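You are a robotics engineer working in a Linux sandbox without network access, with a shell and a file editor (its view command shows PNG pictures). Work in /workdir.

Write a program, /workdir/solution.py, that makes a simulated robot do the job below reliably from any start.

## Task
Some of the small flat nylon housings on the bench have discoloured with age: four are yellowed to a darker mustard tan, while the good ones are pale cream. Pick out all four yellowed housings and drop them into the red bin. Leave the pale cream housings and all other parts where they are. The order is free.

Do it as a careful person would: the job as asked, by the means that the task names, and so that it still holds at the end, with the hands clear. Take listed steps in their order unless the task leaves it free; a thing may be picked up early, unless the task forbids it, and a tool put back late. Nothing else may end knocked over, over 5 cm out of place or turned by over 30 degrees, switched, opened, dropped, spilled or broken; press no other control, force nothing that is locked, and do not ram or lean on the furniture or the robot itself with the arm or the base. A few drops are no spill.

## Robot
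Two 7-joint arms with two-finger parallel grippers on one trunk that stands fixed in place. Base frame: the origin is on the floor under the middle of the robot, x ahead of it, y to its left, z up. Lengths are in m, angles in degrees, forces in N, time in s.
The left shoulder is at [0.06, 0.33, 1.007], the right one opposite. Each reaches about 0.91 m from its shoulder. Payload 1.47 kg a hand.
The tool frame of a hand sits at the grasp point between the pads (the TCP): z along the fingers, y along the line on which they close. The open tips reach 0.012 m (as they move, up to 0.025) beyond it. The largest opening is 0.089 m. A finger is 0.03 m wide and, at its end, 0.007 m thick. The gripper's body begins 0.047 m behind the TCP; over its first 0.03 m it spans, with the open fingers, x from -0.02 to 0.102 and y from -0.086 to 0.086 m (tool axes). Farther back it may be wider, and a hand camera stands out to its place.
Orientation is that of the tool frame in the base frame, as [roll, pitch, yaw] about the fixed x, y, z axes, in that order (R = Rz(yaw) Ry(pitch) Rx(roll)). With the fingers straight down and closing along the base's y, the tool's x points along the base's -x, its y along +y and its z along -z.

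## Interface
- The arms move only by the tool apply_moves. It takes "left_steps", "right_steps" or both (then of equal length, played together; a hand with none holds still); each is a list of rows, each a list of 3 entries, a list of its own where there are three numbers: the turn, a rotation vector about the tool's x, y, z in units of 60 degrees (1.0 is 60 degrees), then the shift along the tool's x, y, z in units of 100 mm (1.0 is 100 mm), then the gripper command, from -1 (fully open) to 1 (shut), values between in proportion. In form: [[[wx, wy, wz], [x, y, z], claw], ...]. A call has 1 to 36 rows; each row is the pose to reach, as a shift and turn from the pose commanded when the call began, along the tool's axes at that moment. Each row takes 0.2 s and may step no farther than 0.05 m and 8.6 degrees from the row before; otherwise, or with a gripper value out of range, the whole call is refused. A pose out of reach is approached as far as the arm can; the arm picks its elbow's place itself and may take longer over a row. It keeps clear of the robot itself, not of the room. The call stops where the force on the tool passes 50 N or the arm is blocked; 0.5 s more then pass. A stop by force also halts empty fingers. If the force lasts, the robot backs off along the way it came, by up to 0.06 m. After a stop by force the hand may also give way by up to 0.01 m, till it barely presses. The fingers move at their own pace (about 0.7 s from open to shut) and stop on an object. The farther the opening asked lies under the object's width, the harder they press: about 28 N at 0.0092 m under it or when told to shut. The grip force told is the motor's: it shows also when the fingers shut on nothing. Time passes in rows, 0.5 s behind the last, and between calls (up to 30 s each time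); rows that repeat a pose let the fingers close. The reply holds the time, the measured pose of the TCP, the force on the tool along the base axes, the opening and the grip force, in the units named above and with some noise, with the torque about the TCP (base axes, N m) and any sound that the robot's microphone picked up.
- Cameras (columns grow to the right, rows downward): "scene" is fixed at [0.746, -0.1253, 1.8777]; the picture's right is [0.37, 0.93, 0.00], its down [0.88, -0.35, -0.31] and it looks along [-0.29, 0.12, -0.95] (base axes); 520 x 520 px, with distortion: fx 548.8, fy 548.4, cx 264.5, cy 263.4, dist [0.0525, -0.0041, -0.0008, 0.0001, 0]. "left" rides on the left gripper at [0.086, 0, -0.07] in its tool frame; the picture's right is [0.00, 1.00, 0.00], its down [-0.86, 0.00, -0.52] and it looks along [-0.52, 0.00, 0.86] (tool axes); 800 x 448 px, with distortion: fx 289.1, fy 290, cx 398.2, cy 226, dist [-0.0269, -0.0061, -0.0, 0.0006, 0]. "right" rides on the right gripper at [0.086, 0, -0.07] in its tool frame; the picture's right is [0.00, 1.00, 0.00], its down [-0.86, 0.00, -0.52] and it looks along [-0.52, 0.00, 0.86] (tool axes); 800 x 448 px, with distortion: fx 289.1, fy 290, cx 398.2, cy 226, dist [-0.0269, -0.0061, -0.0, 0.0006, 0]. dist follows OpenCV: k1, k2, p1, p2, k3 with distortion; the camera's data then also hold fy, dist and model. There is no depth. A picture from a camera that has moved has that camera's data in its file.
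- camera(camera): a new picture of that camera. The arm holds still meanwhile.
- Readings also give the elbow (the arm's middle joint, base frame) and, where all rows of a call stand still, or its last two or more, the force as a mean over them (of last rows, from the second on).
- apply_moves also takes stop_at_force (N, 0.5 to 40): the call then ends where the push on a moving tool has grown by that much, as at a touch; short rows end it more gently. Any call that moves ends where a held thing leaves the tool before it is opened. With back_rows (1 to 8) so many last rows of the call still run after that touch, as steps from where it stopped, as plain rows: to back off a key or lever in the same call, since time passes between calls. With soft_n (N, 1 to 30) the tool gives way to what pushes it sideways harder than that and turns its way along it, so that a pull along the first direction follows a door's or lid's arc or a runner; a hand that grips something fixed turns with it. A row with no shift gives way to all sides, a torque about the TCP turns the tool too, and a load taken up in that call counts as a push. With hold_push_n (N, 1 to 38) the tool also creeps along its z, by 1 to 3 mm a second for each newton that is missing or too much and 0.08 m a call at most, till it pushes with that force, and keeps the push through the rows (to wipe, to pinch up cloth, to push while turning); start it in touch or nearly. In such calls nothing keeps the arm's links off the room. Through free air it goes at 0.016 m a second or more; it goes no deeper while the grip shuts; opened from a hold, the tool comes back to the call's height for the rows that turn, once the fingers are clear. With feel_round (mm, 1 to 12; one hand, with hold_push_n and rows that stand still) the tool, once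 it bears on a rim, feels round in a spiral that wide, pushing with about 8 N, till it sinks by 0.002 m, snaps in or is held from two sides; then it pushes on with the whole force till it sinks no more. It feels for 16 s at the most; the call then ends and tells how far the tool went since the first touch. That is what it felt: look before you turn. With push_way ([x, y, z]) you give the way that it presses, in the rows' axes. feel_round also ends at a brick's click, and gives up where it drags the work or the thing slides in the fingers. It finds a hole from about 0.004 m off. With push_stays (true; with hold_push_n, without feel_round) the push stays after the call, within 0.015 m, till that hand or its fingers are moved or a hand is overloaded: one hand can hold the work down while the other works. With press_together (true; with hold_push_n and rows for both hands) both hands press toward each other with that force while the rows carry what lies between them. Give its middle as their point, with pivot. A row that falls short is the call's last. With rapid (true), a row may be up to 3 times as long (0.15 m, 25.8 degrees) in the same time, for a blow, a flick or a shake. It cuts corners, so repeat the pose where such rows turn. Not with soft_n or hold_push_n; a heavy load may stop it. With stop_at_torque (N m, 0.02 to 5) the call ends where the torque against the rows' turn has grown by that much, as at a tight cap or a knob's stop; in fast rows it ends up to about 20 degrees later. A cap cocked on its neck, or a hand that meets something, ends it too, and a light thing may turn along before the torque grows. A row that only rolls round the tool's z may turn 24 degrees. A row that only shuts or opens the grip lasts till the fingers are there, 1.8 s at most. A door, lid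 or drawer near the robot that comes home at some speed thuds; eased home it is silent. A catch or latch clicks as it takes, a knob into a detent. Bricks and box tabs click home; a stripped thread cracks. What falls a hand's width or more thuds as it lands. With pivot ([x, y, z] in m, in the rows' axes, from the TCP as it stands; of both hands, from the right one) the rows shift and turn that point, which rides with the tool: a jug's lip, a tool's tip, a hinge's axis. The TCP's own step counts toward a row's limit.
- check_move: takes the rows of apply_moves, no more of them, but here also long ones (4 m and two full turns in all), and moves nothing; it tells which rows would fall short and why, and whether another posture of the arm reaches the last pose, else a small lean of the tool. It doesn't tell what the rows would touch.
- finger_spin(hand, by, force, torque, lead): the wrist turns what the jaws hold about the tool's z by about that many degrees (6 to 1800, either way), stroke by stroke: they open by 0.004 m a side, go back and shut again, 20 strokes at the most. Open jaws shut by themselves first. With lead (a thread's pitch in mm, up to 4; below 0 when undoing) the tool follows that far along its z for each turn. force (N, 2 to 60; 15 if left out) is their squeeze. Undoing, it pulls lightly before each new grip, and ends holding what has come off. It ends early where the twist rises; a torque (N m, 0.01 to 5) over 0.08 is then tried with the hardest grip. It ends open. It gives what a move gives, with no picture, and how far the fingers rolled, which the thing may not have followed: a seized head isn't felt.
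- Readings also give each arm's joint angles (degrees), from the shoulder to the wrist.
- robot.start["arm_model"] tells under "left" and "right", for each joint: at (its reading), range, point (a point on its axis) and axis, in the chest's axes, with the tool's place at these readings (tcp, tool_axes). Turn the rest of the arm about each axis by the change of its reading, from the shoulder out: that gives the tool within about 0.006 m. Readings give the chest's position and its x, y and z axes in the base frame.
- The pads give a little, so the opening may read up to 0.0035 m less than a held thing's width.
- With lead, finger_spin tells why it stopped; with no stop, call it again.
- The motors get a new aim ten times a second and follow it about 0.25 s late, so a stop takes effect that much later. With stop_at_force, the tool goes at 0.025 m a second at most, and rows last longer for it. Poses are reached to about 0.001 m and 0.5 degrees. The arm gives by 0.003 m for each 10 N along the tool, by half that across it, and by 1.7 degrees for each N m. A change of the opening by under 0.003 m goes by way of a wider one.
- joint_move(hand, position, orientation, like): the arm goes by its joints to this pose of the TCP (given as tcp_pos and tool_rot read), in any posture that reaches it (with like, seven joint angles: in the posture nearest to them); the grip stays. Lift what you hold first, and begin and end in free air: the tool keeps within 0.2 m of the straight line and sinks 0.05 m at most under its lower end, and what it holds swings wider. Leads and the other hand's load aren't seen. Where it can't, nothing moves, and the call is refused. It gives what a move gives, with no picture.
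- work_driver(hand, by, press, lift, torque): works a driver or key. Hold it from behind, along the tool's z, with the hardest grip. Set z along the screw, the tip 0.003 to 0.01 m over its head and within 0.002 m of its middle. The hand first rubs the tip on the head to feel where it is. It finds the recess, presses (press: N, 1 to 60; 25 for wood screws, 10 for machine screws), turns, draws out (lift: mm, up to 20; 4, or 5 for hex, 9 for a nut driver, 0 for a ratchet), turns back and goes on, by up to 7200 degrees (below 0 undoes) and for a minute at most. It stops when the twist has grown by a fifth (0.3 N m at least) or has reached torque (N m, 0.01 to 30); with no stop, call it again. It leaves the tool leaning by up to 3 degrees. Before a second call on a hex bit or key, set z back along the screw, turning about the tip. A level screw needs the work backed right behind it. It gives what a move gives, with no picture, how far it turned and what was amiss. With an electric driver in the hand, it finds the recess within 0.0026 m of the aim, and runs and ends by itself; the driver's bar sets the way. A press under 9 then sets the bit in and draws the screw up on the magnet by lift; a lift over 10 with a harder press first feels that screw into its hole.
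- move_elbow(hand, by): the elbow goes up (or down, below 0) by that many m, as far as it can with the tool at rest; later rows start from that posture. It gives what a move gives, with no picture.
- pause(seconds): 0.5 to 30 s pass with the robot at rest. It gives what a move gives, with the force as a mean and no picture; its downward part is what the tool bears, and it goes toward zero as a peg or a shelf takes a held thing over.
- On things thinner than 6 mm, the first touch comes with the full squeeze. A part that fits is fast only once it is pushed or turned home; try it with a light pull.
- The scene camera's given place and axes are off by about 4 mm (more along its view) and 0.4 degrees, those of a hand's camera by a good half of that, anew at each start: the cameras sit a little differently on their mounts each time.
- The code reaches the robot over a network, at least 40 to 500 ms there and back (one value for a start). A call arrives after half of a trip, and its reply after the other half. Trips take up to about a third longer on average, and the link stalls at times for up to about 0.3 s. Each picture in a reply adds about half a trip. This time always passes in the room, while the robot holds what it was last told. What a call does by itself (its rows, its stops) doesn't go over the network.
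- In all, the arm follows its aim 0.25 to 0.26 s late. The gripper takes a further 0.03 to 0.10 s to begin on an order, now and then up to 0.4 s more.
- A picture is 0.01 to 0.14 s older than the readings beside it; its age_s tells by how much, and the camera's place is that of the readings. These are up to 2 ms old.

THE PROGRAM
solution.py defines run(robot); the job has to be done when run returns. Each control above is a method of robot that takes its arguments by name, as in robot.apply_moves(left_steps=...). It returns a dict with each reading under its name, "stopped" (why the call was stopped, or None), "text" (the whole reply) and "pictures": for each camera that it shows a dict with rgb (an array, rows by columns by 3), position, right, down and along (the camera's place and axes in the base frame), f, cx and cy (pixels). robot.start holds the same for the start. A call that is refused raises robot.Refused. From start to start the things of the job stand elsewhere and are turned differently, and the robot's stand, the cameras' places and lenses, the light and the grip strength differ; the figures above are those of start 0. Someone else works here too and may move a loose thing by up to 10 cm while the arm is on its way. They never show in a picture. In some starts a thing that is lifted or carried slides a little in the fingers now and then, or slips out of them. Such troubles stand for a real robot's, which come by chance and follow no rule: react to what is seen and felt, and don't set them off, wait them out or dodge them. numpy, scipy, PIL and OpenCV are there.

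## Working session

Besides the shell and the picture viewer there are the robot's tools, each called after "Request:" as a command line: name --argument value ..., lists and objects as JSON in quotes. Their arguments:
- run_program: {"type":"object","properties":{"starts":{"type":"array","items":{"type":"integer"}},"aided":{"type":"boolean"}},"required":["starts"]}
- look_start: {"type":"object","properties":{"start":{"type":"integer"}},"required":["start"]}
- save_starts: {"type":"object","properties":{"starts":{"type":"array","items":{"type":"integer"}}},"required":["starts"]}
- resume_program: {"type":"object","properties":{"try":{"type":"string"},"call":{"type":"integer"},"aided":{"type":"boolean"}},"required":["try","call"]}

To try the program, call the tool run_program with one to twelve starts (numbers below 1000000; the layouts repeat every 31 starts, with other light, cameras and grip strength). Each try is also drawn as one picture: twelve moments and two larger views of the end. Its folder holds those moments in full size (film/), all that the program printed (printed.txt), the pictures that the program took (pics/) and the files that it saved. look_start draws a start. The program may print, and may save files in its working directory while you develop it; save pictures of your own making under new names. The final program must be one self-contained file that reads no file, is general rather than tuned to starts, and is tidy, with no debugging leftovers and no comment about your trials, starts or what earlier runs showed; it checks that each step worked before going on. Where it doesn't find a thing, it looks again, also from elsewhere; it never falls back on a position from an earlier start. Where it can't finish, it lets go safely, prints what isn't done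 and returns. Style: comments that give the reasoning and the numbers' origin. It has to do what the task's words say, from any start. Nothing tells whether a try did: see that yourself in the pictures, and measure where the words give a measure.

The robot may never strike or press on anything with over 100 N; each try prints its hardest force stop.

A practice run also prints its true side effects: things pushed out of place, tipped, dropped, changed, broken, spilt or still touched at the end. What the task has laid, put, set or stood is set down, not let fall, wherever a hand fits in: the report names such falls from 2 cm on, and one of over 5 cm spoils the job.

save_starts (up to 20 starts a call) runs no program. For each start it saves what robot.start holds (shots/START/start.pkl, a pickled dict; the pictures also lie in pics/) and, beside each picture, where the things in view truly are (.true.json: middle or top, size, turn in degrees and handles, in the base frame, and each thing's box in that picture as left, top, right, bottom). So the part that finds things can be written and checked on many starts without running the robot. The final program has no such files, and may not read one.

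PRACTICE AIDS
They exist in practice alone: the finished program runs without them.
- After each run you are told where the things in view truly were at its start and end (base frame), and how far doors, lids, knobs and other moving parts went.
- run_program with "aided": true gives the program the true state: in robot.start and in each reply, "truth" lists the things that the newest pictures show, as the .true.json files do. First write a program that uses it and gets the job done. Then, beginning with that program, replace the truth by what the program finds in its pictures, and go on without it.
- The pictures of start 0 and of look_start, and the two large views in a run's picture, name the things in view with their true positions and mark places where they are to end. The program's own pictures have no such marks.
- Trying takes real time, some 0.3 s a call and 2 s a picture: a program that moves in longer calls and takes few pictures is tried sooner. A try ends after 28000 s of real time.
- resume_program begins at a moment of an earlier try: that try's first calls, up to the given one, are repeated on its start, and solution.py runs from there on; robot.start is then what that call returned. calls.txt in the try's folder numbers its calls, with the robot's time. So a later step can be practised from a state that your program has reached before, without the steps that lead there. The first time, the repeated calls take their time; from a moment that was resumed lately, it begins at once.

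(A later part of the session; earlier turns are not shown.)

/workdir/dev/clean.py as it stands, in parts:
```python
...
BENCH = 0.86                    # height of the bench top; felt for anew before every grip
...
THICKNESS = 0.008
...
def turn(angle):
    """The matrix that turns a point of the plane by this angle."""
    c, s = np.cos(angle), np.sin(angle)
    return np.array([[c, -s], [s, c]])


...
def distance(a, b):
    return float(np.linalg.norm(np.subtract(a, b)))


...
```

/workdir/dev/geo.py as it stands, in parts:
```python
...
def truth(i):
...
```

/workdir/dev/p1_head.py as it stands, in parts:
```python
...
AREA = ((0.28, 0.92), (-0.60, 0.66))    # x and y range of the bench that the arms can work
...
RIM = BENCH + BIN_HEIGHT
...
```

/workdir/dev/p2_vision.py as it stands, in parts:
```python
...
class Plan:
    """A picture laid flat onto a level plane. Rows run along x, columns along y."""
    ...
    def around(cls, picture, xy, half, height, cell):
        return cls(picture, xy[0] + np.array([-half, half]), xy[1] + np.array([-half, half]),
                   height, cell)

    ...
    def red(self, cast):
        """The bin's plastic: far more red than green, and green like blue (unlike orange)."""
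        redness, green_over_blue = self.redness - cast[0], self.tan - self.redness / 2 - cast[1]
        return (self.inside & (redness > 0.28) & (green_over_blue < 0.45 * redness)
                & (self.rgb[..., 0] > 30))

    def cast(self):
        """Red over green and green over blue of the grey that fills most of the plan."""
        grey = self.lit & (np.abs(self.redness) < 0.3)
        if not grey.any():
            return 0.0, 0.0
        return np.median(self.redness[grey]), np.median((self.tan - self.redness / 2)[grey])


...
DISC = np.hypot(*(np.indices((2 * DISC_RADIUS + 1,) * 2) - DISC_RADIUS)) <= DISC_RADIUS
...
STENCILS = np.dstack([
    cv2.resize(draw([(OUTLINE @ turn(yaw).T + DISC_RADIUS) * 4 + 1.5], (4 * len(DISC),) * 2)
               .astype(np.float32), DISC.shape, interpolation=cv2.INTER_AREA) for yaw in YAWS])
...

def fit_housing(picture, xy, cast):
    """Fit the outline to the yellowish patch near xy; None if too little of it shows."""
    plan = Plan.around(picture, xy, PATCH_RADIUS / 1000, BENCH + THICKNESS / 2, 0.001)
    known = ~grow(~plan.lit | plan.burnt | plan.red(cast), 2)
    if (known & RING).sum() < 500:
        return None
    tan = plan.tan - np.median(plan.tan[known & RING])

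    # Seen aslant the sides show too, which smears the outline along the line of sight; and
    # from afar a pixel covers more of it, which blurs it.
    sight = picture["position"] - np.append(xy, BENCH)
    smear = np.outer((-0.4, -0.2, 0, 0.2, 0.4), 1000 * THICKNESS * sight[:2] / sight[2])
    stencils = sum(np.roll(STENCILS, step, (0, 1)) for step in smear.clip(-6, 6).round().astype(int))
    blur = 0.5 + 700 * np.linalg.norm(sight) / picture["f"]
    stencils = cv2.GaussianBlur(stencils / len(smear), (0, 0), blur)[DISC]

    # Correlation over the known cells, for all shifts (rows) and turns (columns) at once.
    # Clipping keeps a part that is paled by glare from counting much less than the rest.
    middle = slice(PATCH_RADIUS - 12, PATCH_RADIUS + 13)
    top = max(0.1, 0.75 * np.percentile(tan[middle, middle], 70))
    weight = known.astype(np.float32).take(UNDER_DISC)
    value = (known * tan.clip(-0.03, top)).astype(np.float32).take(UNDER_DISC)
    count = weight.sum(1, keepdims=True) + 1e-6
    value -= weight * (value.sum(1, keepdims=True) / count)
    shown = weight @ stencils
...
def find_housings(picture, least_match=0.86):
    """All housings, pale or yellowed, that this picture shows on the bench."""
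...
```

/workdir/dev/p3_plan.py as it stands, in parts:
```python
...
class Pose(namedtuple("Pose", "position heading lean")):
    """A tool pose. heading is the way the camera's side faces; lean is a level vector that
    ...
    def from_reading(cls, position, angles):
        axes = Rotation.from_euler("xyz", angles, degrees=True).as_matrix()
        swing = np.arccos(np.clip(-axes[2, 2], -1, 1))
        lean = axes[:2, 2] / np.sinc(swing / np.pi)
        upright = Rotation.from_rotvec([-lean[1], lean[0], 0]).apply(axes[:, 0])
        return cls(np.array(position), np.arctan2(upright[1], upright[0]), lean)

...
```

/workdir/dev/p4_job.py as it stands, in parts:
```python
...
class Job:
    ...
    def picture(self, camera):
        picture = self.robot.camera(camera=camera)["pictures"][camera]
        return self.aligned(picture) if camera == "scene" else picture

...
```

Request:
run_program --starts '[3,6,9,12,21,27]' --aided true

```text
start 3: the program ran to its end; ended at 171 s after 103 calls; force stops 0; side effects: none; picture: runs/006_start3/film.png
truly, at the start (base frame, m): yellowed nylon housing middle [0.426, -0.181, 0.864], turned -170.0 degrees; red scrap bin middle [0.606, -0.215, 0.9], turned -155.0 degrees; yellowed nylon housing middle [0.647, -0.009, 0.864], turned 1.0 degrees; yellowed nylon housing middle [0.477, 0.448, 0.864], turned 23.0 degrees; yellowed nylon housing middle [0.634, 0.221, 0.864], turned -19.0 degrees; pale nylon housing middle [0.484, 0.04, 0.864], turned -90.0 degrees; pale nylon housing middle [0.583, -0.06, 0.864], turned -90.0 degrees
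truly, at the end (base frame, m): yellowed nylon housing middle [0.619, -0.187, 0.868], turned 134.0 degrees; red scrap bin middle [0.606, -0.215, 0.9], turned -155.0 degrees; yellowed nylon housing middle [0.642, -0.226, 0.868], turned -47.0 degrees; yellowed nylon housing middle [0.593, -0.248, 0.873], turned 14.0 degrees; yellowed nylon housing middle [0.575, -0.216, 0.868], turned -25.0 degrees; nail brush middle [0.49, -0.43, 0.877], turned -10.0 degrees; parts tray middle [0.53, -0.6, 0.875], turned -90.0 degrees; sponge middle [0.65, -0.42, 0.876]; degreaser spray bottle middle [0.66, -0.75, 0.972], turned -80.0 degrees
truly, parts that move: kitchen scale tare button slides from 0 (shut) to 2 (open) mm: -0 at the start, -0 to -0 on the way, -0 at the end; tester power switch turns from -25 (shut) to 25 (open) degrees: -25 at the start, -25 to -25 on the way, -25 at the end; tester range dial turns from -80 (shut) to 80 (open) degrees: -80 at the start, -80 to -80 on the way, -80 at the end; coil test key slides from 0 (shut) to 4 (open) mm: -0 at the start, -0 to -0 on the way, -0 at the end
Done: 4 yellowed housings are in the bin and none is left on the bench.

start 6: the program ran to its end; ended at 157 s after 86 calls; force stops 0; side effects: none; picture: runs/006_start6/film.png
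truly, at the start (base frame, m): yellowed nylon housing middle [0.405, 0.208, 0.864], turned 111.0 degrees; red scrap bin middle [0.594, -0.187, 0.9], turned 77.0 degrees; yellowed nylon housing middle [0.397, 0.103, 0.864], turned -99.0 degrees; yellowed nylon housing middle [0.501, 0.34, 0.864], turned 47.0 degrees; yellowed nylon housing middle [0.488, 0.4, 0.864], turned -95.0 degrees; pale nylon housing middle [0.484, 0.09, 0.864], turned -90.0 degrees; pale nylon housing middle [0.583, -0.01, 0.864], turned -90.0 degrees
truly, at the end (base frame, m): yellowed nylon housing middle [0.564, -0.202, 0.868], turned 2.0 degrees; red scrap bin middle [0.594, -0.187, 0.9], turned 77.0 degrees; yellowed nylon housing middle [0.609, -0.215, 0.868], turned -170.0 degrees; yellowed nylon housing middle [0.59, -0.162, 0.868], turned 14.0 degrees; yellowed nylon housing middle [0.626, -0.177, 0.873], turned -134.0 degrees; parts tray middle [0.53, -0.55, 0.875], turned -90.0 degrees; nail brush middle [0.49, -0.38, 0.877], turned -10.0 degrees; degreaser spray bottle middle [0.66, -0.7, 0.972], turned -80.0 degrees; sponge middle [0.65, -0.37, 0.876]; green pass bin middle [0.53, -0.83, 0.9], turned -90.0 degrees
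truly, parts that move: kitchen scale tare button slides from 0 (shut) to 2 (open) mm: -0 at the start, -0 to -0 on the way, -0 at the end; tester power switch turns from -25 (shut) to 25 (open) degrees: -25 at the start, -25 to -25 on the way, -25 at the end; tester range dial turns from -80 (shut) to 80 (open) degrees: -80 at the start, -80 to -80 on the way, -80 at the end; coil test key slides from 0 (shut) to 4 (open) mm: -0 at the start, -0 to -0 on the way, -0 at the end; front contact leaf slides from 0 (shut) to 7 (open) mm: -0 at the start, -0 to -0 on the way, -0 at the end; lamp test key slides from 0 (shut) to 4 (open) mm: -0 at the start, -0 to -0 on the way, -0 at the end
Done: 4 yellowed housings are in the bin and none is left on the bench.

start 9: the program ran to its end; ended at 138 s after 87 calls; force stops 0; side effects: none; picture: runs/006_start9/film.png
truly, at the start (base frame, m): yellowed nylon housing middle [0.702, -0.15, 0.864], turned -3.0 degrees; red scrap bin middle [0.531, -0.334, 0.9], turned -6.0 degrees; yellowed nylon housing middle [0.557, 0.209, 0.864], turned 69.0 degrees; yellowed nylon housing middle [0.447, 0.235, 0.864], turned 17.0 degrees; yellowed nylon housing middle [0.588, 0.316, 0.864], turned -39.0 degrees; pale nylon housing middle [0.534, -0.01, 0.864], turned -90.0 degrees; pale nylon housing middle [0.634, 0.1, 0.864], turned -90.0 degrees; pale nylon housing middle [0.634, -0.11, 0.864], turned -90.0 degrees
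truly, at the end (base frame, m): yellowed nylon housing middle [0.515, -0.359, 0.868], turned -73.0 degrees; red scrap bin middle [0.531, -0.334, 0.9], turned -6.0 degrees; yellowed nylon housing middle [0.565, -0.326, 0.868], turned 29.0 degrees; yellowed nylon housing middle [0.507, -0.312, 0.868], turned -78.0 degrees; yellowed nylon housing middle [0.558, -0.374, 0.868], turned -126.0 degrees; nail brush middle [0.54, -0.48, 0.877], turned -10.0 degrees; parts tray middle [0.58, -0.65, 0.875], turned -90.0 degrees; sponge middle [0.7, -0.47, 0.876]
truly, parts that move: kitchen scale tare button slides from 0 (shut) to 2 (open) mm: -0 at the start, -0 to -0 on the way, -0 at the end; tester power switch turns from -25 (shut) to 25 (open) degrees: -25 at the start, -25 to -25 on the way, -25 at the end; tester range dial turns from -80 (shut) to 80 (open) degrees: -80 at the start, -80 to -80 on the way, -80 at the end; coil test key slides from 0 (shut) to 4 (open) mm: -0 at the start, -0 to -0 on the way, -0 at the end; lamp test key slides from 0 (shut) to 4 (open) mm: -0 at the start, -0 to -0 on the way, -0 at the end
Done: 4 yellowed housings are in the bin and none is left on the bench.

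start 12: the program ran to its end; ended at 158 s after 84 calls; force stops 0; side effects: none; picture: runs/006_start12/film.png
truly, at the start (base frame, m): yellowed nylon housing middle [0.534, -0.069, 0.864], turned 17.0 degrees; red scrap bin middle [0.527, -0.186, 0.9], turned 87.0 degrees; yellowed nylon housing middle [0.498, 0.237, 0.864], turned -85.0 degrees; yellowed nylon housing middle [0.525, 0.318, 0.864], turned -120.0 degrees; yellowed nylon housing middle [0.46, -0.003, 0.864], turned 105.0 degrees; pale nylon housing middle [0.534, 0.09, 0.864], turned -90.0 degrees; pale nylon housing middle [0.634, 0.2, 0.864], turned -90.0 degrees
truly, at the end (base frame, m): yellowed nylon housing middle [0.552, -0.196, 0.868], turned -2.0 degrees; red scrap bin middle [0.527, -0.186, 0.9], turned 87.0 degrees; yellowed nylon housing middle [0.512, -0.157, 0.872], turned -167.0 degrees; yellowed nylon housing middle [0.552, -0.149, 0.868], turned 176.0 degrees; yellowed nylon housing middle [0.503, -0.2, 0.868], turned 18.0 degrees; nail brush middle [0.54, -0.38, 0.877], turned -10.0 degrees; parts tray middle [0.58, -0.55, 0.875], turned -90.0 degrees; degreaser spray bottle trigger middle [0.705, -0.67, 1.04], turned to -0.0 degrees (shut 0.0, open 20.0); degreaser spray bottle middle [0.71, -0.7, 0.972], turned -80.0 degrees; green pass bin middle [0.58, -0.83, 0.9], turned -90.0 degrees
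truly, parts that move: tester power switch turns from -25 (shut) to 25 (open) degrees: -25 at the start, -25 to -25 on the way, -25 at the end; tester range dial turns from -80 (shut) to 80 (open) degrees: -80 at the start, -80 to -80 on the way, -80 at the end; coil test key slides from 0 (shut) to 4 (open) mm: -0 at the start, -0 to -0 on the way, -0 at the end; lamp test key slides from 0 (shut) to 4 (open) mm: -0 at the start, -0 to -0 on the way, -0 at the end; degreaser spray bottle trigger turns from 0 (shut) to 20 (open) degrees: -0 at the start, -0 to -0 on the way, -0 at the end
Done: 4 yellowed housings are in the bin and none is left on the bench.

start 21: the program ran to its end; ended at 231 s after 129 calls; force stops 0; side effects: none; picture: runs/006_start21/film.png
truly, at the start (base frame, m): yellowed nylon housing middle [0.749, -0.038, 0.864], turned -160.0 degrees; red scrap bin middle [0.599, -0.216, 0.9], turned -83.0 degrees; yellowed nylon housing middle [0.547, 0.114, 0.864], turned 158.0 degrees; yellowed nylon housing middle [0.762, 0.378, 0.864], turned 36.0 degrees; yellowed nylon housing middle [0.526, 0.029, 0.864], turned -71.0 degrees; pale nylon housing middle [0.583, -0.01, 0.864], turned -90.0 degrees
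truly, at the end (base frame, m): yellowed nylon housing middle [0.566, -0.213, 0.868], turned -128.0 degrees; red scrap bin middle [0.599, -0.216, 0.9], turned -83.0 degrees; yellowed nylon housing middle [0.621, -0.238, 0.868], turned 41.0 degrees; yellowed nylon housing middle [0.628, -0.239, 0.876], turned 104.0 degrees; yellowed nylon housing middle [0.616, -0.193, 0.868], turned -152.0 degrees; nail brush middle [0.59, -0.48, 0.877], turned -10.0 degrees; kitchen scale tare button middle [0.564, 0.795, 0.879], slid to -0.0 (shut 0.0, open 0.002)
truly, parts that move: kitchen scale tare button slides from 0 (shut) to 2 (open) mm: -0 at the start, -0 to -0 on the way, -0 at the end; tester power switch turns from -25 (shut) to 25 (open) degrees: -25 at the start, -25 to -25 on the way, -25 at the end; tester range dial turns from -80 (shut) to 80 (open) degrees: -80 at the start, -80 to -80 on the way, -80 at the end; coil test key slides from 0 (shut) to 4 (open) mm: -0 at the start, -0 to -0 on the way, -0 at the end; degreaser spray bottle trigger turns from 0 (shut) to 20 (open) degrees: -0 at the start, -0 to -0 on the way, -0 at the end; lamp test key slides from 0 (shut) to 4 (open) mm: -0 at the start, -0 to -0 on the way, -0 at the end; front contact leaf slides from 0 (shut) to 7 (open) mm: -0 at the start, -0 to -0 on the way, -0 at the end
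Not done: 3 of 4 yellowed housings are seen in the bin and 0 on the bench.

start 27: the program ran to its end; ended at 523 s after 427 calls; force stops 0; side effects: none; picture: runs/006_start27/film.png
truly, at the start (base frame, m): yellowed nylon housing middle [0.496, -0.092, 0.864], turned -82.0 degrees; red scrap bin middle [0.603, -0.273, 0.9], turned -136.0 degrees; yellowed nylon housing middle [0.467, -0.006, 0.864], turned -164.0 degrees; yellowed nylon housing middle [0.711, 0.023, 0.864], turned 44.0 degrees; yellowed nylon housing middle [0.513, 0.244, 0.864], turned 3.0 degrees; pale nylon housing middle [0.533, -0.01, 0.864], turned -90.0 degrees
truly, at the end (base frame, m): yellowed nylon housing middle [0.603, -0.239, 0.868], turned 136.0 degrees; red scrap bin middle [0.603, -0.273, 0.9], turned -136.0 degrees; yellowed nylon housing middle [0.662, -0.295, 0.873], turned 104.0 degrees; yellowed nylon housing middle [0.64, -0.274, 0.868], turned -20.0 degrees; yellowed nylon housing middle [0.616, -0.317, 0.868], turned 0.0 degrees; nail brush middle [0.54, -0.48, 0.877], turned -10.0 degrees; parts tray middle [0.58, -0.65, 0.875], turned -90.0 degrees; sponge middle [0.7, -0.47, 0.876]
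truly, parts that move: kitchen scale tare button slides from 0 (shut) to 2 (open) mm: -0 at the start, -0 to -0 on the way, -0 at the end; tester power switch turns from -25 (shut) to 25 (open) degrees: -25 at the start, -25 to -25 on the way, -25 at the end; tester range dial turns from -80 (shut) to 80 (open) degrees: -80 at the start, -80 to -80 on the way, -80 at the end; coil test key slides from 0 (shut) to 4 (open) mm: -0 at the start, -0 to -0 on the way, -0 at the end; front contact leaf slides from 0 (shut) to 7 (open) mm: -0 at the start, -0 to -0 on the way, -0 at the end; lamp test key slides from 0 (shut) to 4 (open) mm: -0 at the start, -0 to -0 on the way, -0 at the end
Done: 4 yellowed housings are in the bin and none is left on the bench.
```

```bash
cd /workdir; cat > dev/brief.sh <<'E'
# compact log
sed -e 's/stopped in row [0-9]* ([a-z]* hand): the force on the tool changed.*/TOUCH/; s/stopped in row [0-9]* ([a-z]* hand): the held thing left.*/SLIP/; s/ q7 [-0-9.]* ez [0-9.]*//; s/find_housings/FH/; s/0\.\([0-9]\)/.\1/g' runs/$1/log.txt | cut -c1-${2:-200}
E
sh dev/brief.sh 006_start27 | awk 'NR>48 && NR<110'
```

```text
28 t45.8 deliver/travel/arrive/move right 1 P([ .603 -.262  .989] h69 t-0) w .0391  
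29 camera right deliver #11
30 camera scene deliver #12
find_bin Bin(.596,-.273 226 m.72)
plan_drop [P([ .604 -.262  .929] h69 t0) 0]
31 t47.7 deliver/travel/arrive/move right 1 P([ .604 -.261  .991] h69 t0) w .0391  
32 camera right deliver #13
33 camera scene deliver #14
find_bin Bin(.601,-.281 225 m.72)
plan_drop [P([ .604 -.262  .929] h69 t0) 0]
34 t49.5 deliver/travel/arrive/move right 1 P([ .604 -.263  .989] h69 t-1) w .0391  
35 camera right deliver #15
36 camera scene deliver #16
find_bin Bin(.601,-.282 225 m.71)
plan_drop [P([ .604 -.262  .929] h69 t0) 0]
37 t51.4 deliver/travel/arrive/move right 1 P([ .603 -.262  .99 ] h69 t0) w .0391  
38 camera right deliver #17
39 camera scene deliver #18
find_bin Bin(.601,-.281 225 m.72)
plan_drop [P([ .604 -.262  .929] h69 t0) 0]
40 t53.2 deliver/travel/arrive/move right 1 P([ .604 -.262  .989] h70 t-0) w .0391  
41 camera right deliver #19
42 camera scene deliver #20
find_bin Bin(.601,-.281 225 m.72)
plan_drop [P([ .604 -.262  .929] h69 t0) 0]
43 t55.0 deliver/travel/arrive/move right 1 P([ .604 -.262  .991] h69 t0) w .0391  
44 camera right deliver #21
45 camera scene deliver #22
find_bin Bin(.601,-.281 225 m.72)
46 t57.9 set_down/travel/arrive/move right 7 P([ .629 -.007  .991] h30 t-0) w .0391  
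47 t63.2 run/deliver/set_down/move right 24 P([ .629 -.007  .885] h30 t-0) w .0391 TOUCH
48 t64.0 run/deliver/set_down/move right 1 P([ .628 -.007  .887] h30 t-0) w .0391  
49 t65.8 run/deliver/set_down/grip right 5 P([ .628 -.007  .887] h30 t-0) w .0503  
50 t67.2 deliver/set_down/rise/move right 3 P([ .629 -.008  .991] h30 t-0) w .0503  
51 t69.3 run/run/deliver/grip right 5 P([ .629 -.008  .99 ] h30 t-0) w .0887  
52 camera right deliver #23
FH [H(.627,-.004 208 tan.36 m.92) H(.710,.025 44 tan.36 m.92) H(.628,.107 272 tan.19 m.89) H(.500,.254 12 tan.33 m.87)]
plan_grasp [right P([ .627 -.004  .882] h118 t0) .056 [right 2]]
53 t72.8 pick/travel/arrive/move right 12 P([ .626 -.004  .989] h118 t-0) w .0887  
54 camera right inspect #24
FH [H(.634,-.010 212 tan.36 m.91) H(.456,-.012 196 tan.37 m.89) H(.528,-.016 272 tan.21 m.88) H(.716,.020 44 tan.36 m.87)]
55 camera scene inspect #25
find_bin Bin(.600,-.281 228 m.60)
plan_grasp [right P([ .634 -.01   .882] h122 t0) .056 [right 2]]
56 t75.2 pick/travel/arrive/move right 1 P([ .635 -.01   .99 ] h122 t0) w .0559  
57 t8.7 run/pick/take/move right 24 P([ .633 -.011  .882] h122 t0) w .0559 TOUCH
58 t81.5 run/pick/take/move right 1 P([ .634 -.009  .886] h122 t0) w .0559  
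59 camera right take #26
FH []
60 t84.0 run/pick/take/grip right 5 P([ .634 -.009  .886] h122 t0) w .036  
61 t85.3 pick/take/rise/move right 3 P([ .635 -.008  .99 ] h122 t0) w .036  
plan_drop [P([ .604 -.262  .929] h69 t0) 0]
62 t87.7 deliver/travel/arrive/move right 7 P([ .604 -.262  .991] h70 t-0) w .036  
63 camera right deliver #27
64 camera scene deliver #28
find_bin Bin(.601,-.279 225 m.73)
plan_drop [P([ .604 -.262  .929] h69 t0) 0]
65 t89.5 deliver/travel/arrive/move right 1 P([ .604 -.261  .989] h69 t-0) w .036  
66 camera right deliver #29
67 camera scene deliver #30
find_bin Bin(.593,-.276 225 m.72)
```

```bash
cd /workdir; cat > dev/common.py <<'E'
import sys,time,glob,os; sys.path.insert(0,'/workdir/dev')
from geo import truth,pickle,scatter,yb
exec(open('/workdir/dev/p1_head.py').read()+open('/workdir/dev/p2_vision.py').read()+open('/workdir/dev/p3_plan.py').read())
def load(run):
    S=pickle.load(open(f'/workdir/runs/{run}/shots.pkl','rb'))
    for s in S: s['pic']['rgb']=cv2.imdecode(s['pic']['rgb'],1)
    return S
np.set_printoptions(suppress=True,precision=3,linewidth=170)
E
cat > dev/v5.py <<'E'
from common import *
S=load('006_start27'); ims=[]
for i in (11,12,24,25):
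    p=S[i]['pic']; wide=Plan(p,*AREA,RIM,.004); pl=Plan.around(p,np.array([.6,-.27]),.19,RIM,.001)
    im=pl.rgb[...,::-1].astype('u1').copy(); m=im.copy(); m[pl.red(wide.cast())]=(0,255,0); m[~pl.lit&~pl.red(wide.cast())]=(255,0,0); ims.append(np.vstack([im,m])); print(wide.cast())
cv2.imwrite('/workdir/dev/a.png',np.hstack(ims))
E
cd dev; python3 v5.py; cd ..; grep -h find_bin runs/00[56]*/log.txt | sed 's/.*m//; s/)//' | sort | uniq -c | tr '\n' ' '
```

```text
(np.float32(-0.010941267), np.float32(0.04319167))
(np.float32(-0.03670025), np.float32(0.02138114))
(np.float32(-0.022516727), np.float32(0.03593731))
(np.float32(-0.035012007), np.float32(0.020362496))
      1 0.51       1 0.60       5 0.69      16 0.70      21 0.71      12 0.72       3 0.73       2 0.74       7 0.75       3 0.76       1 0.77       3 0.78       4 0.79       2 0.80       3 0.81       7 0.82       5 0.83       7 0.84       5 0.85       5 0.86       5 0.87       8 0.88       8 0.89       5 0.90      10 0.91      10 0.92       5 0.93       7 0.94       9 0.95       5 0.96       4 0.97       1 0.98 
```

View /workdir/dev/a.png

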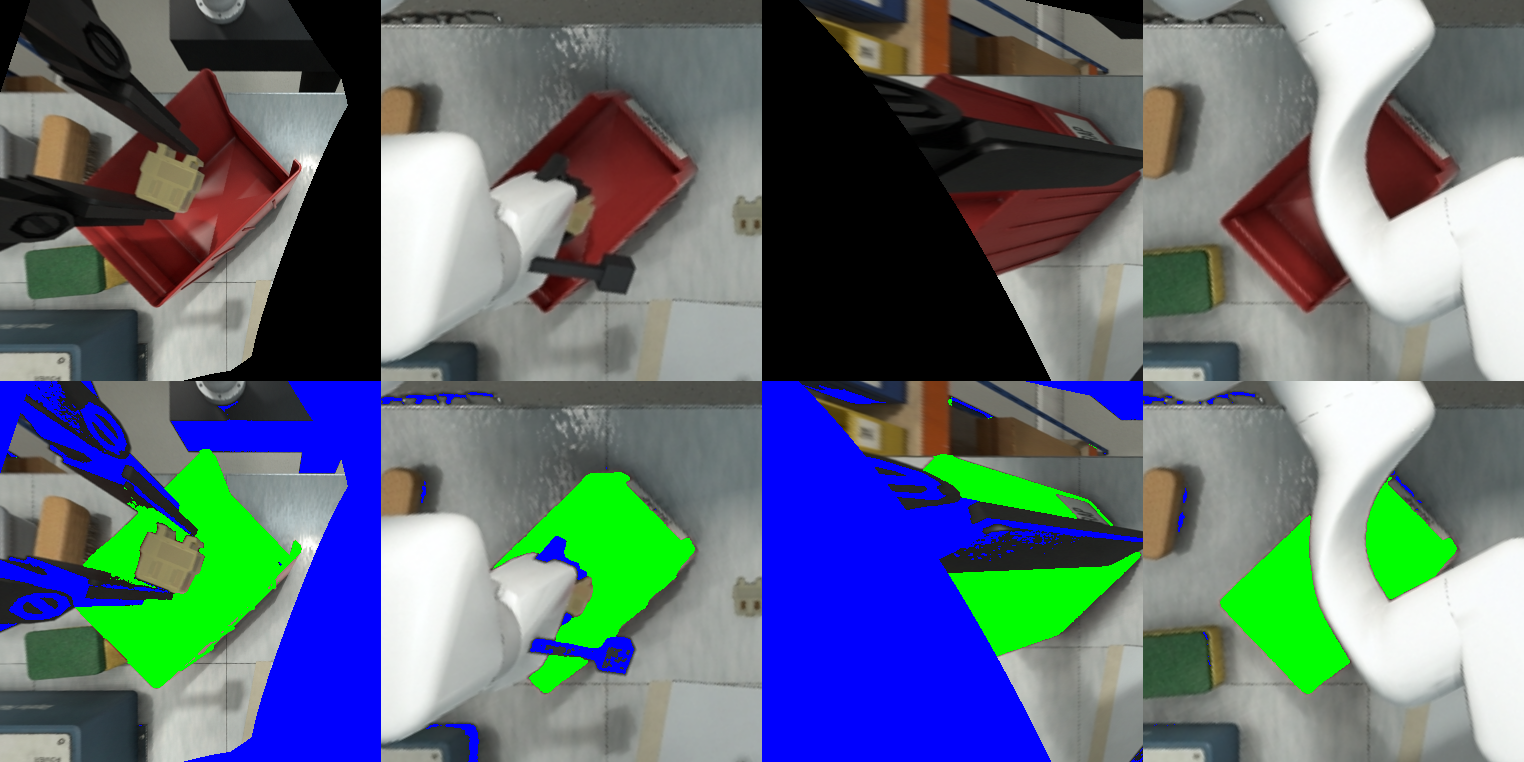

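```bash
cd /workdir/dev; cat > t4.py <<'E'
from common import *
runs=sys.argv[1:]; R=[]; FP=[]
for run in runs:
    S=load(run); E=[]
    for i,s in enumerate(S):
        if s['cam']=='scene' and s['by']!='overview': continue
        if s['by']=='deliver' and s['state'][s['cam']+'_grip_width']<.06: continue
        T=[t for t in s['truth'] if 'nylon housing' in t['name']]
        pale=[dict(name='pale',centre=(*h[:2],.864),yaw=-90) for h in truth(int(run.split('start')[1]))[0][4:]]
        T=T+pale
        F=find_housings(s['pic'],.6); hit=set()
        for h in F:
            d=[distance(h.xy,t['centre'][:2]) for t in T]; k=int(np.argmin(d)); t=T[k]
            if d[k]<.025:
                hit.add(k); rng=distance(s['pic']['position'],t['centre']); e=h.xy-t['centre'][:2]
                tgt=s['cam']!='scene' and distance(s['state'][s['cam']+'_tcp_pos'][:2],t['centre'][:2])<.05
                R.append((t['name'][0]=='y',{'inspect':1,'take':2}.get(s['by'],0) if tgt else 0,rng,d[k],abs((np.degrees(h.yaw)-t['yaw']+45)%90-45),h.match,h.tan))
                if tgt and s['by']=='inspect':
                    P=Pose.from_reading(s['state'][s['cam']+'_tcp_pos'],s['state'][s['cam']+'_tool_rot']); E.append(s['cam'][0]+str((1000*e@turn(P.heading)).round().astype(int)))
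                    if h.match<.88 or R[-1][4]>8: print('   weak',run,i,np.array(R[-1][2:]))
                if t['name'][0]=='p' and h.tan>.245 and h.match>.8: print('   pale high',run,i,np.array(R[-1][2:]))
            elif h.tan>.26 and h.match>.8: FP.append((run,i,h.xy.round(3),round(h.match,2),round(h.tan,2)))
    print(run,' '.join(E[:9]))
R=np.array(R)
for k,n in enumerate(('other','inspect','take')):
  for y in (1,0):
    m=(R[:,1]==k)&(R[:,0]==y)
    if m.any(): print(n,'yel',y,m.sum(),'match',np.percentile(R[m,5],[0,5,25,50,95]),'pos',np.percentile(R[m,3]*1000,[50,95,100]).round(1),'yaw',np.percentile(R[m,4],[50,95,100]),'tan',np.percentile(R[m,6],[0,5,50,95,100]))
print(FP)
E
python3 t4.py 005_start0 005_start25 006_start3 006_start6 006_start9 006_start12 006_start21 006_start27
```

```text
   weak 005_start0 24 [ 0.213  0.001 13.     0.881  0.336]
005_start0 r[-3  0] r[-3  1] r[-2  1] r[-1  0] l[-1 -1] r[-2  1]
005_start25 r[2 3] r[2 2] r[1 2] l[-2 -2] l[-2  0]
006_start3 r[-6  1] r[-5  3] r[-5  1] l[ 2 -2] l[ 1 -1]
006_start6 r[-1  1] l[-1  0] l[-2  0]
006_start9 r[-2  0] l[0 0] r[-1 -1] l[-1 -1]
006_start12 r[-2 -2] r[-1  0] l[1 2] l[1 0]
006_start21 r[-3  0] r[-3  1] r[-5  1] l[ 2 -1]
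006_start27 r[-4  3] r[-5  3] r[-6  2] r[-5  2] r[-5  3] r[-5  3] r[-5  1] r[-6  3] r[-6  3]
other yel 1 90 match [0.601 0.748 0.819 0.871 0.958] pos [ 5.4 17.8 22.4] yaw [ 1. 13. 25.] tan [0.171 0.253 0.332 0.37  0.381]
other yel 0 251 match [0.603 0.714 0.818 0.863 0.978] pos [ 6.  14.8 23.7] yaw [ 2. 21. 44.] tan [0.119 0.144 0.189 0.212 0.269]
inspect yel 1 43 match [0.881 0.907 0.935 0.951 0.984] pos [3.  6.4 7. ] yaw [ 1.   2.9 13. ] tan [0.214 0.247 0.359 0.369 0.371]
inspect yel 0 1 match [0.952 0.952 0.952 0.952 0.952] pos [2.5 2.5 2.5] yaw [2. 2. 2.] tan [0.17 0.17 0.17 0.17 0.17]
take yel 1 42 match [0.649 0.712 0.762 0.855 0.934] pos [ 4.1 17.  18.2] yaw [ 1.    5.95 16.  ] tan [0.221 0.237 0.349 0.366 0.367]
[]
```

```bash
cd /workdir/dev; python3 - <<'E'
s=open('p2_vision.py').read()
a=s.index("    # Seen aslant the sides show too"); b=s.index("    # Correlation over the known")
s=s[:a]+'''    # Seen aslant, the sides show too, on the camera's side of the top face and less tan than it;
    # and from afar a pixel covers more of the housing, which blurs it.
    sight = picture["position"] - np.append(xy, BENCH + THICKNESS)
    foot = (1000 * THICKNESS * sight[:2] / sight[2]).clip(-8, 8)
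    sides = np.maximum(*(np.roll(STENCILS, (part * foot).round().astype(int), (0, 1))
                         for part in (0.5, 1)))
    blur = 0.5 + 700 * np.linalg.norm(sight) / picture["f"]
    stencils = cv2.GaussianBlur(np.maximum(STENCILS, SIDE * sides), (0, 0), blur)[DISC]

'''+s[b:]
s=s.replace("BENCH + THICKNESS / 2","BENCH + THICKNESS")
s=s.replace("def fit_housing","SIDE = 0.6\n\n\ndef fit_housing")
open('p2_vision.py','w').write(s)
E
cat > t5.py <<'E'
from common import *
import common
runs='005_start0 005_start25 006_start3 006_start6 006_start9 006_start12 006_start21'.split(); C=[]
for run in runs:
    for i,s in enumerate(load(run)):
        if s['by'] not in('inspect','take') or s['cam']=='scene': continue
        cast=Plan(s['pic'],*AREA,.868,.006).cast()
        for t in s['truth']:
            if 'nylon housing' in t['name'] and t['centre'][2]<.866:
                tgt=distance(s['state'][s['cam']+'_tcp_pos'][:2],t['centre'][:2])<.05
                C.append((s['pic'],cast,t,{'inspect':1,'take':2}[s['by']] if tgt else 0))
for side in (0.3,0.6,0.8,1.0):
    common.SIDE=side; R=[]
    for p,cast,t,k in C:
        c=np.array(t['centre'][:2]); v=p['position'][:2]-c; v/=np.linalg.norm(v)
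        h=fit_housing(p,c,cast)
        if h: R.append((k,h.match,1000*(h.xy-c)@v,1000*distance(h.xy,c),abs((np.degrees(h.yaw)-t['yaw']+45)%90-45)))
    R=np.array(R)
    for k in range(3):
        m=R[:,0]==k; print(side,k,m.sum(),'match',np.percentile(R[m,1],[0,5,25,50]),'bias',R[m,2].mean().round(1),'pos',np.percentile(R[m,3],[50,95]).round(1),'yaw',np.percentile(R[m,4],[95,100]))
E
python3 t5.py
```

```text
0.3 0 119 match [0.022 0.48  0.861 0.912] bias -0.1 pos [2.2 7.3] yaw [22.3 40. ]
0.3 1 31 match [0.941 0.952 0.967 0.982] bias -0.2 pos [1.4 4.2] yaw [4. 7.]
0.3 2 29 match [0.809 0.84  0.902 0.933] bias -0.6 pos [2.2 6. ] yaw [2. 2.]
0.6 0 120 match [0.011 0.457 0.913 0.949] bias -0.8 pos [2.2 7.2] yaw [24.05 45.  ]
0.6 1 31 match [0.963 0.965 0.976 0.984] bias -0.7 pos [2.  4.3] yaw [2.5 3. ]
0.6 2 30 match [0.457 0.823 0.931 0.946] bias -1.2 pos [2.2 6.1] yaw [ 2. 32.]
0.8 0 119 match [0.033 0.485 0.937 0.962] bias -1.3 pos [2.2 6.8] yaw [17.2 40. ]
0.8 1 31 match [0.963 0.968 0.978 0.983] bias -0.9 pos [2.2 4.7] yaw [2.5 3. ]
0.8 2 30 match [0.464 0.82  0.928 0.952] bias -1.6 pos [2.2 6. ] yaw [ 2.55 32.  ]
1.0 0 119 match [0.041 0.477 0.938 0.966] bias -1.7 pos [2.8 7.1] yaw [17.2 40. ]
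1.0 1 31 match [0.955 0.962 0.975 0.982] bias -1.3 pos [2.2 5. ] yaw [2.5 3. ]
1.0 2 30 match [0.414 0.812 0.922 0.947] bias -2.1 pos [2.9 6. ] yaw [ 2.55 28.  ]
```

```bash
cd /workdir/dev; sed -i 's/^SIDE = 0.6$//; s/SIDE \* sides/0.7 * sides/' p2_vision.py; python3 - <<'E'
import re
s=open('p2_vision.py').read(); s=re.sub(r'\n{4,}','\n\n\n',s); open('p2_vision.py','w').write(s)
E
cat > events.py <<'E'
import sys,re,pickle,numpy as np
for run in sys.argv[1:]:
    L=open(f'/workdir/runs/{run}/log.txt').read().split('\n'); ev=[]
    for l in L:
        m=re.match(r'(\d+) t([\d.]+) (\S+) (\w+) \d+ P\(\[\s*(\S+)\s+(\S+)\s+(\S+?)\s*\].*? w (\S+) q7 (\S+) ez (\S+) ?(.*)',l)
        if m:
            n,t,fn,h,x,y,z,w,q,ez,rest=m.groups()
            if 'held thing' in rest: ev.append(f'SLIP@{n}({x},{y},{z})')
            elif 'changed by' in rest and 'take' in fn: ev.append(f'{h[0]}T{z[1:]}')
            elif 'stopped' in rest or 'short' in rest: ev.append(f'STOP@{n}:{fn.split("/")[-2]}:{z}:{rest[:70]}')
            if fn.endswith('take/grip'): ev.append(f'w{float(w)*1000:.0f}')
            if 'set_down/grip' in fn: ev.append('SETDOWN')
            if abs(float(q))>168: ev.append(f'q7={q}@{n}')
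            if float(ez)<1.02: ev.append(f'ez={ez}@{n}')
        elif l.startswith('count_in_bin'): ev.append('C'+l.split()[1]+' |')
        elif ' camera ' in l and 'scene' not in l and ' inspect' in l: ev.append('i')
        elif ' camera ' in l and ' search' in l: ev.append('S')
        elif l.endswith(' None') and l.startswith('plan'): ev.append(l)
    print(run[4:],' '.join(ev)[:600])
E
python3 events.py 005_start0 005_start25 006_start3 006_start6 006_start9 006_start12 006_start21
```

```text
start0 i rT.882 w36 i rT.882 w36 i rT.882 w0 w57 i i i rT.882 w36 i lT.882 w37 SLIP@81(0.551,0.041,0.988) i rT.884 w36
start25 i rT.886 w38 i rT.884 w36 i lT.882 w36 i lT.882 w36
start3 i rT.882 w0 w56 i i rT.882 w36 C1 | i rT.882 w36 C2 | i i lT.882 w36 C3 | i lT.882 w36 C4 |
start6 i rT.882 w36 C1 | i i rT.882 w36 C2 | i lT.882 w36 C3 | i lT.882 w36 C4 |
start9 i rT.882 w36 C1 | i lT.882 w36 C2 | i rT.884 w36 C3 | i lT.882 w36 C4 |
start12 i rT.882 w36 C1 | i rT.882 w36 C2 | i lT.882 w36 C3 | i lT.882 w36 C4 |
start21 i rT.884 w39 C1 | i rT.882 w36 C2 | i rT.882 w36 C3 | i i lT.883 w39 C3 | C3 | S S S S C3 | S S S S C3 | S S S S
```

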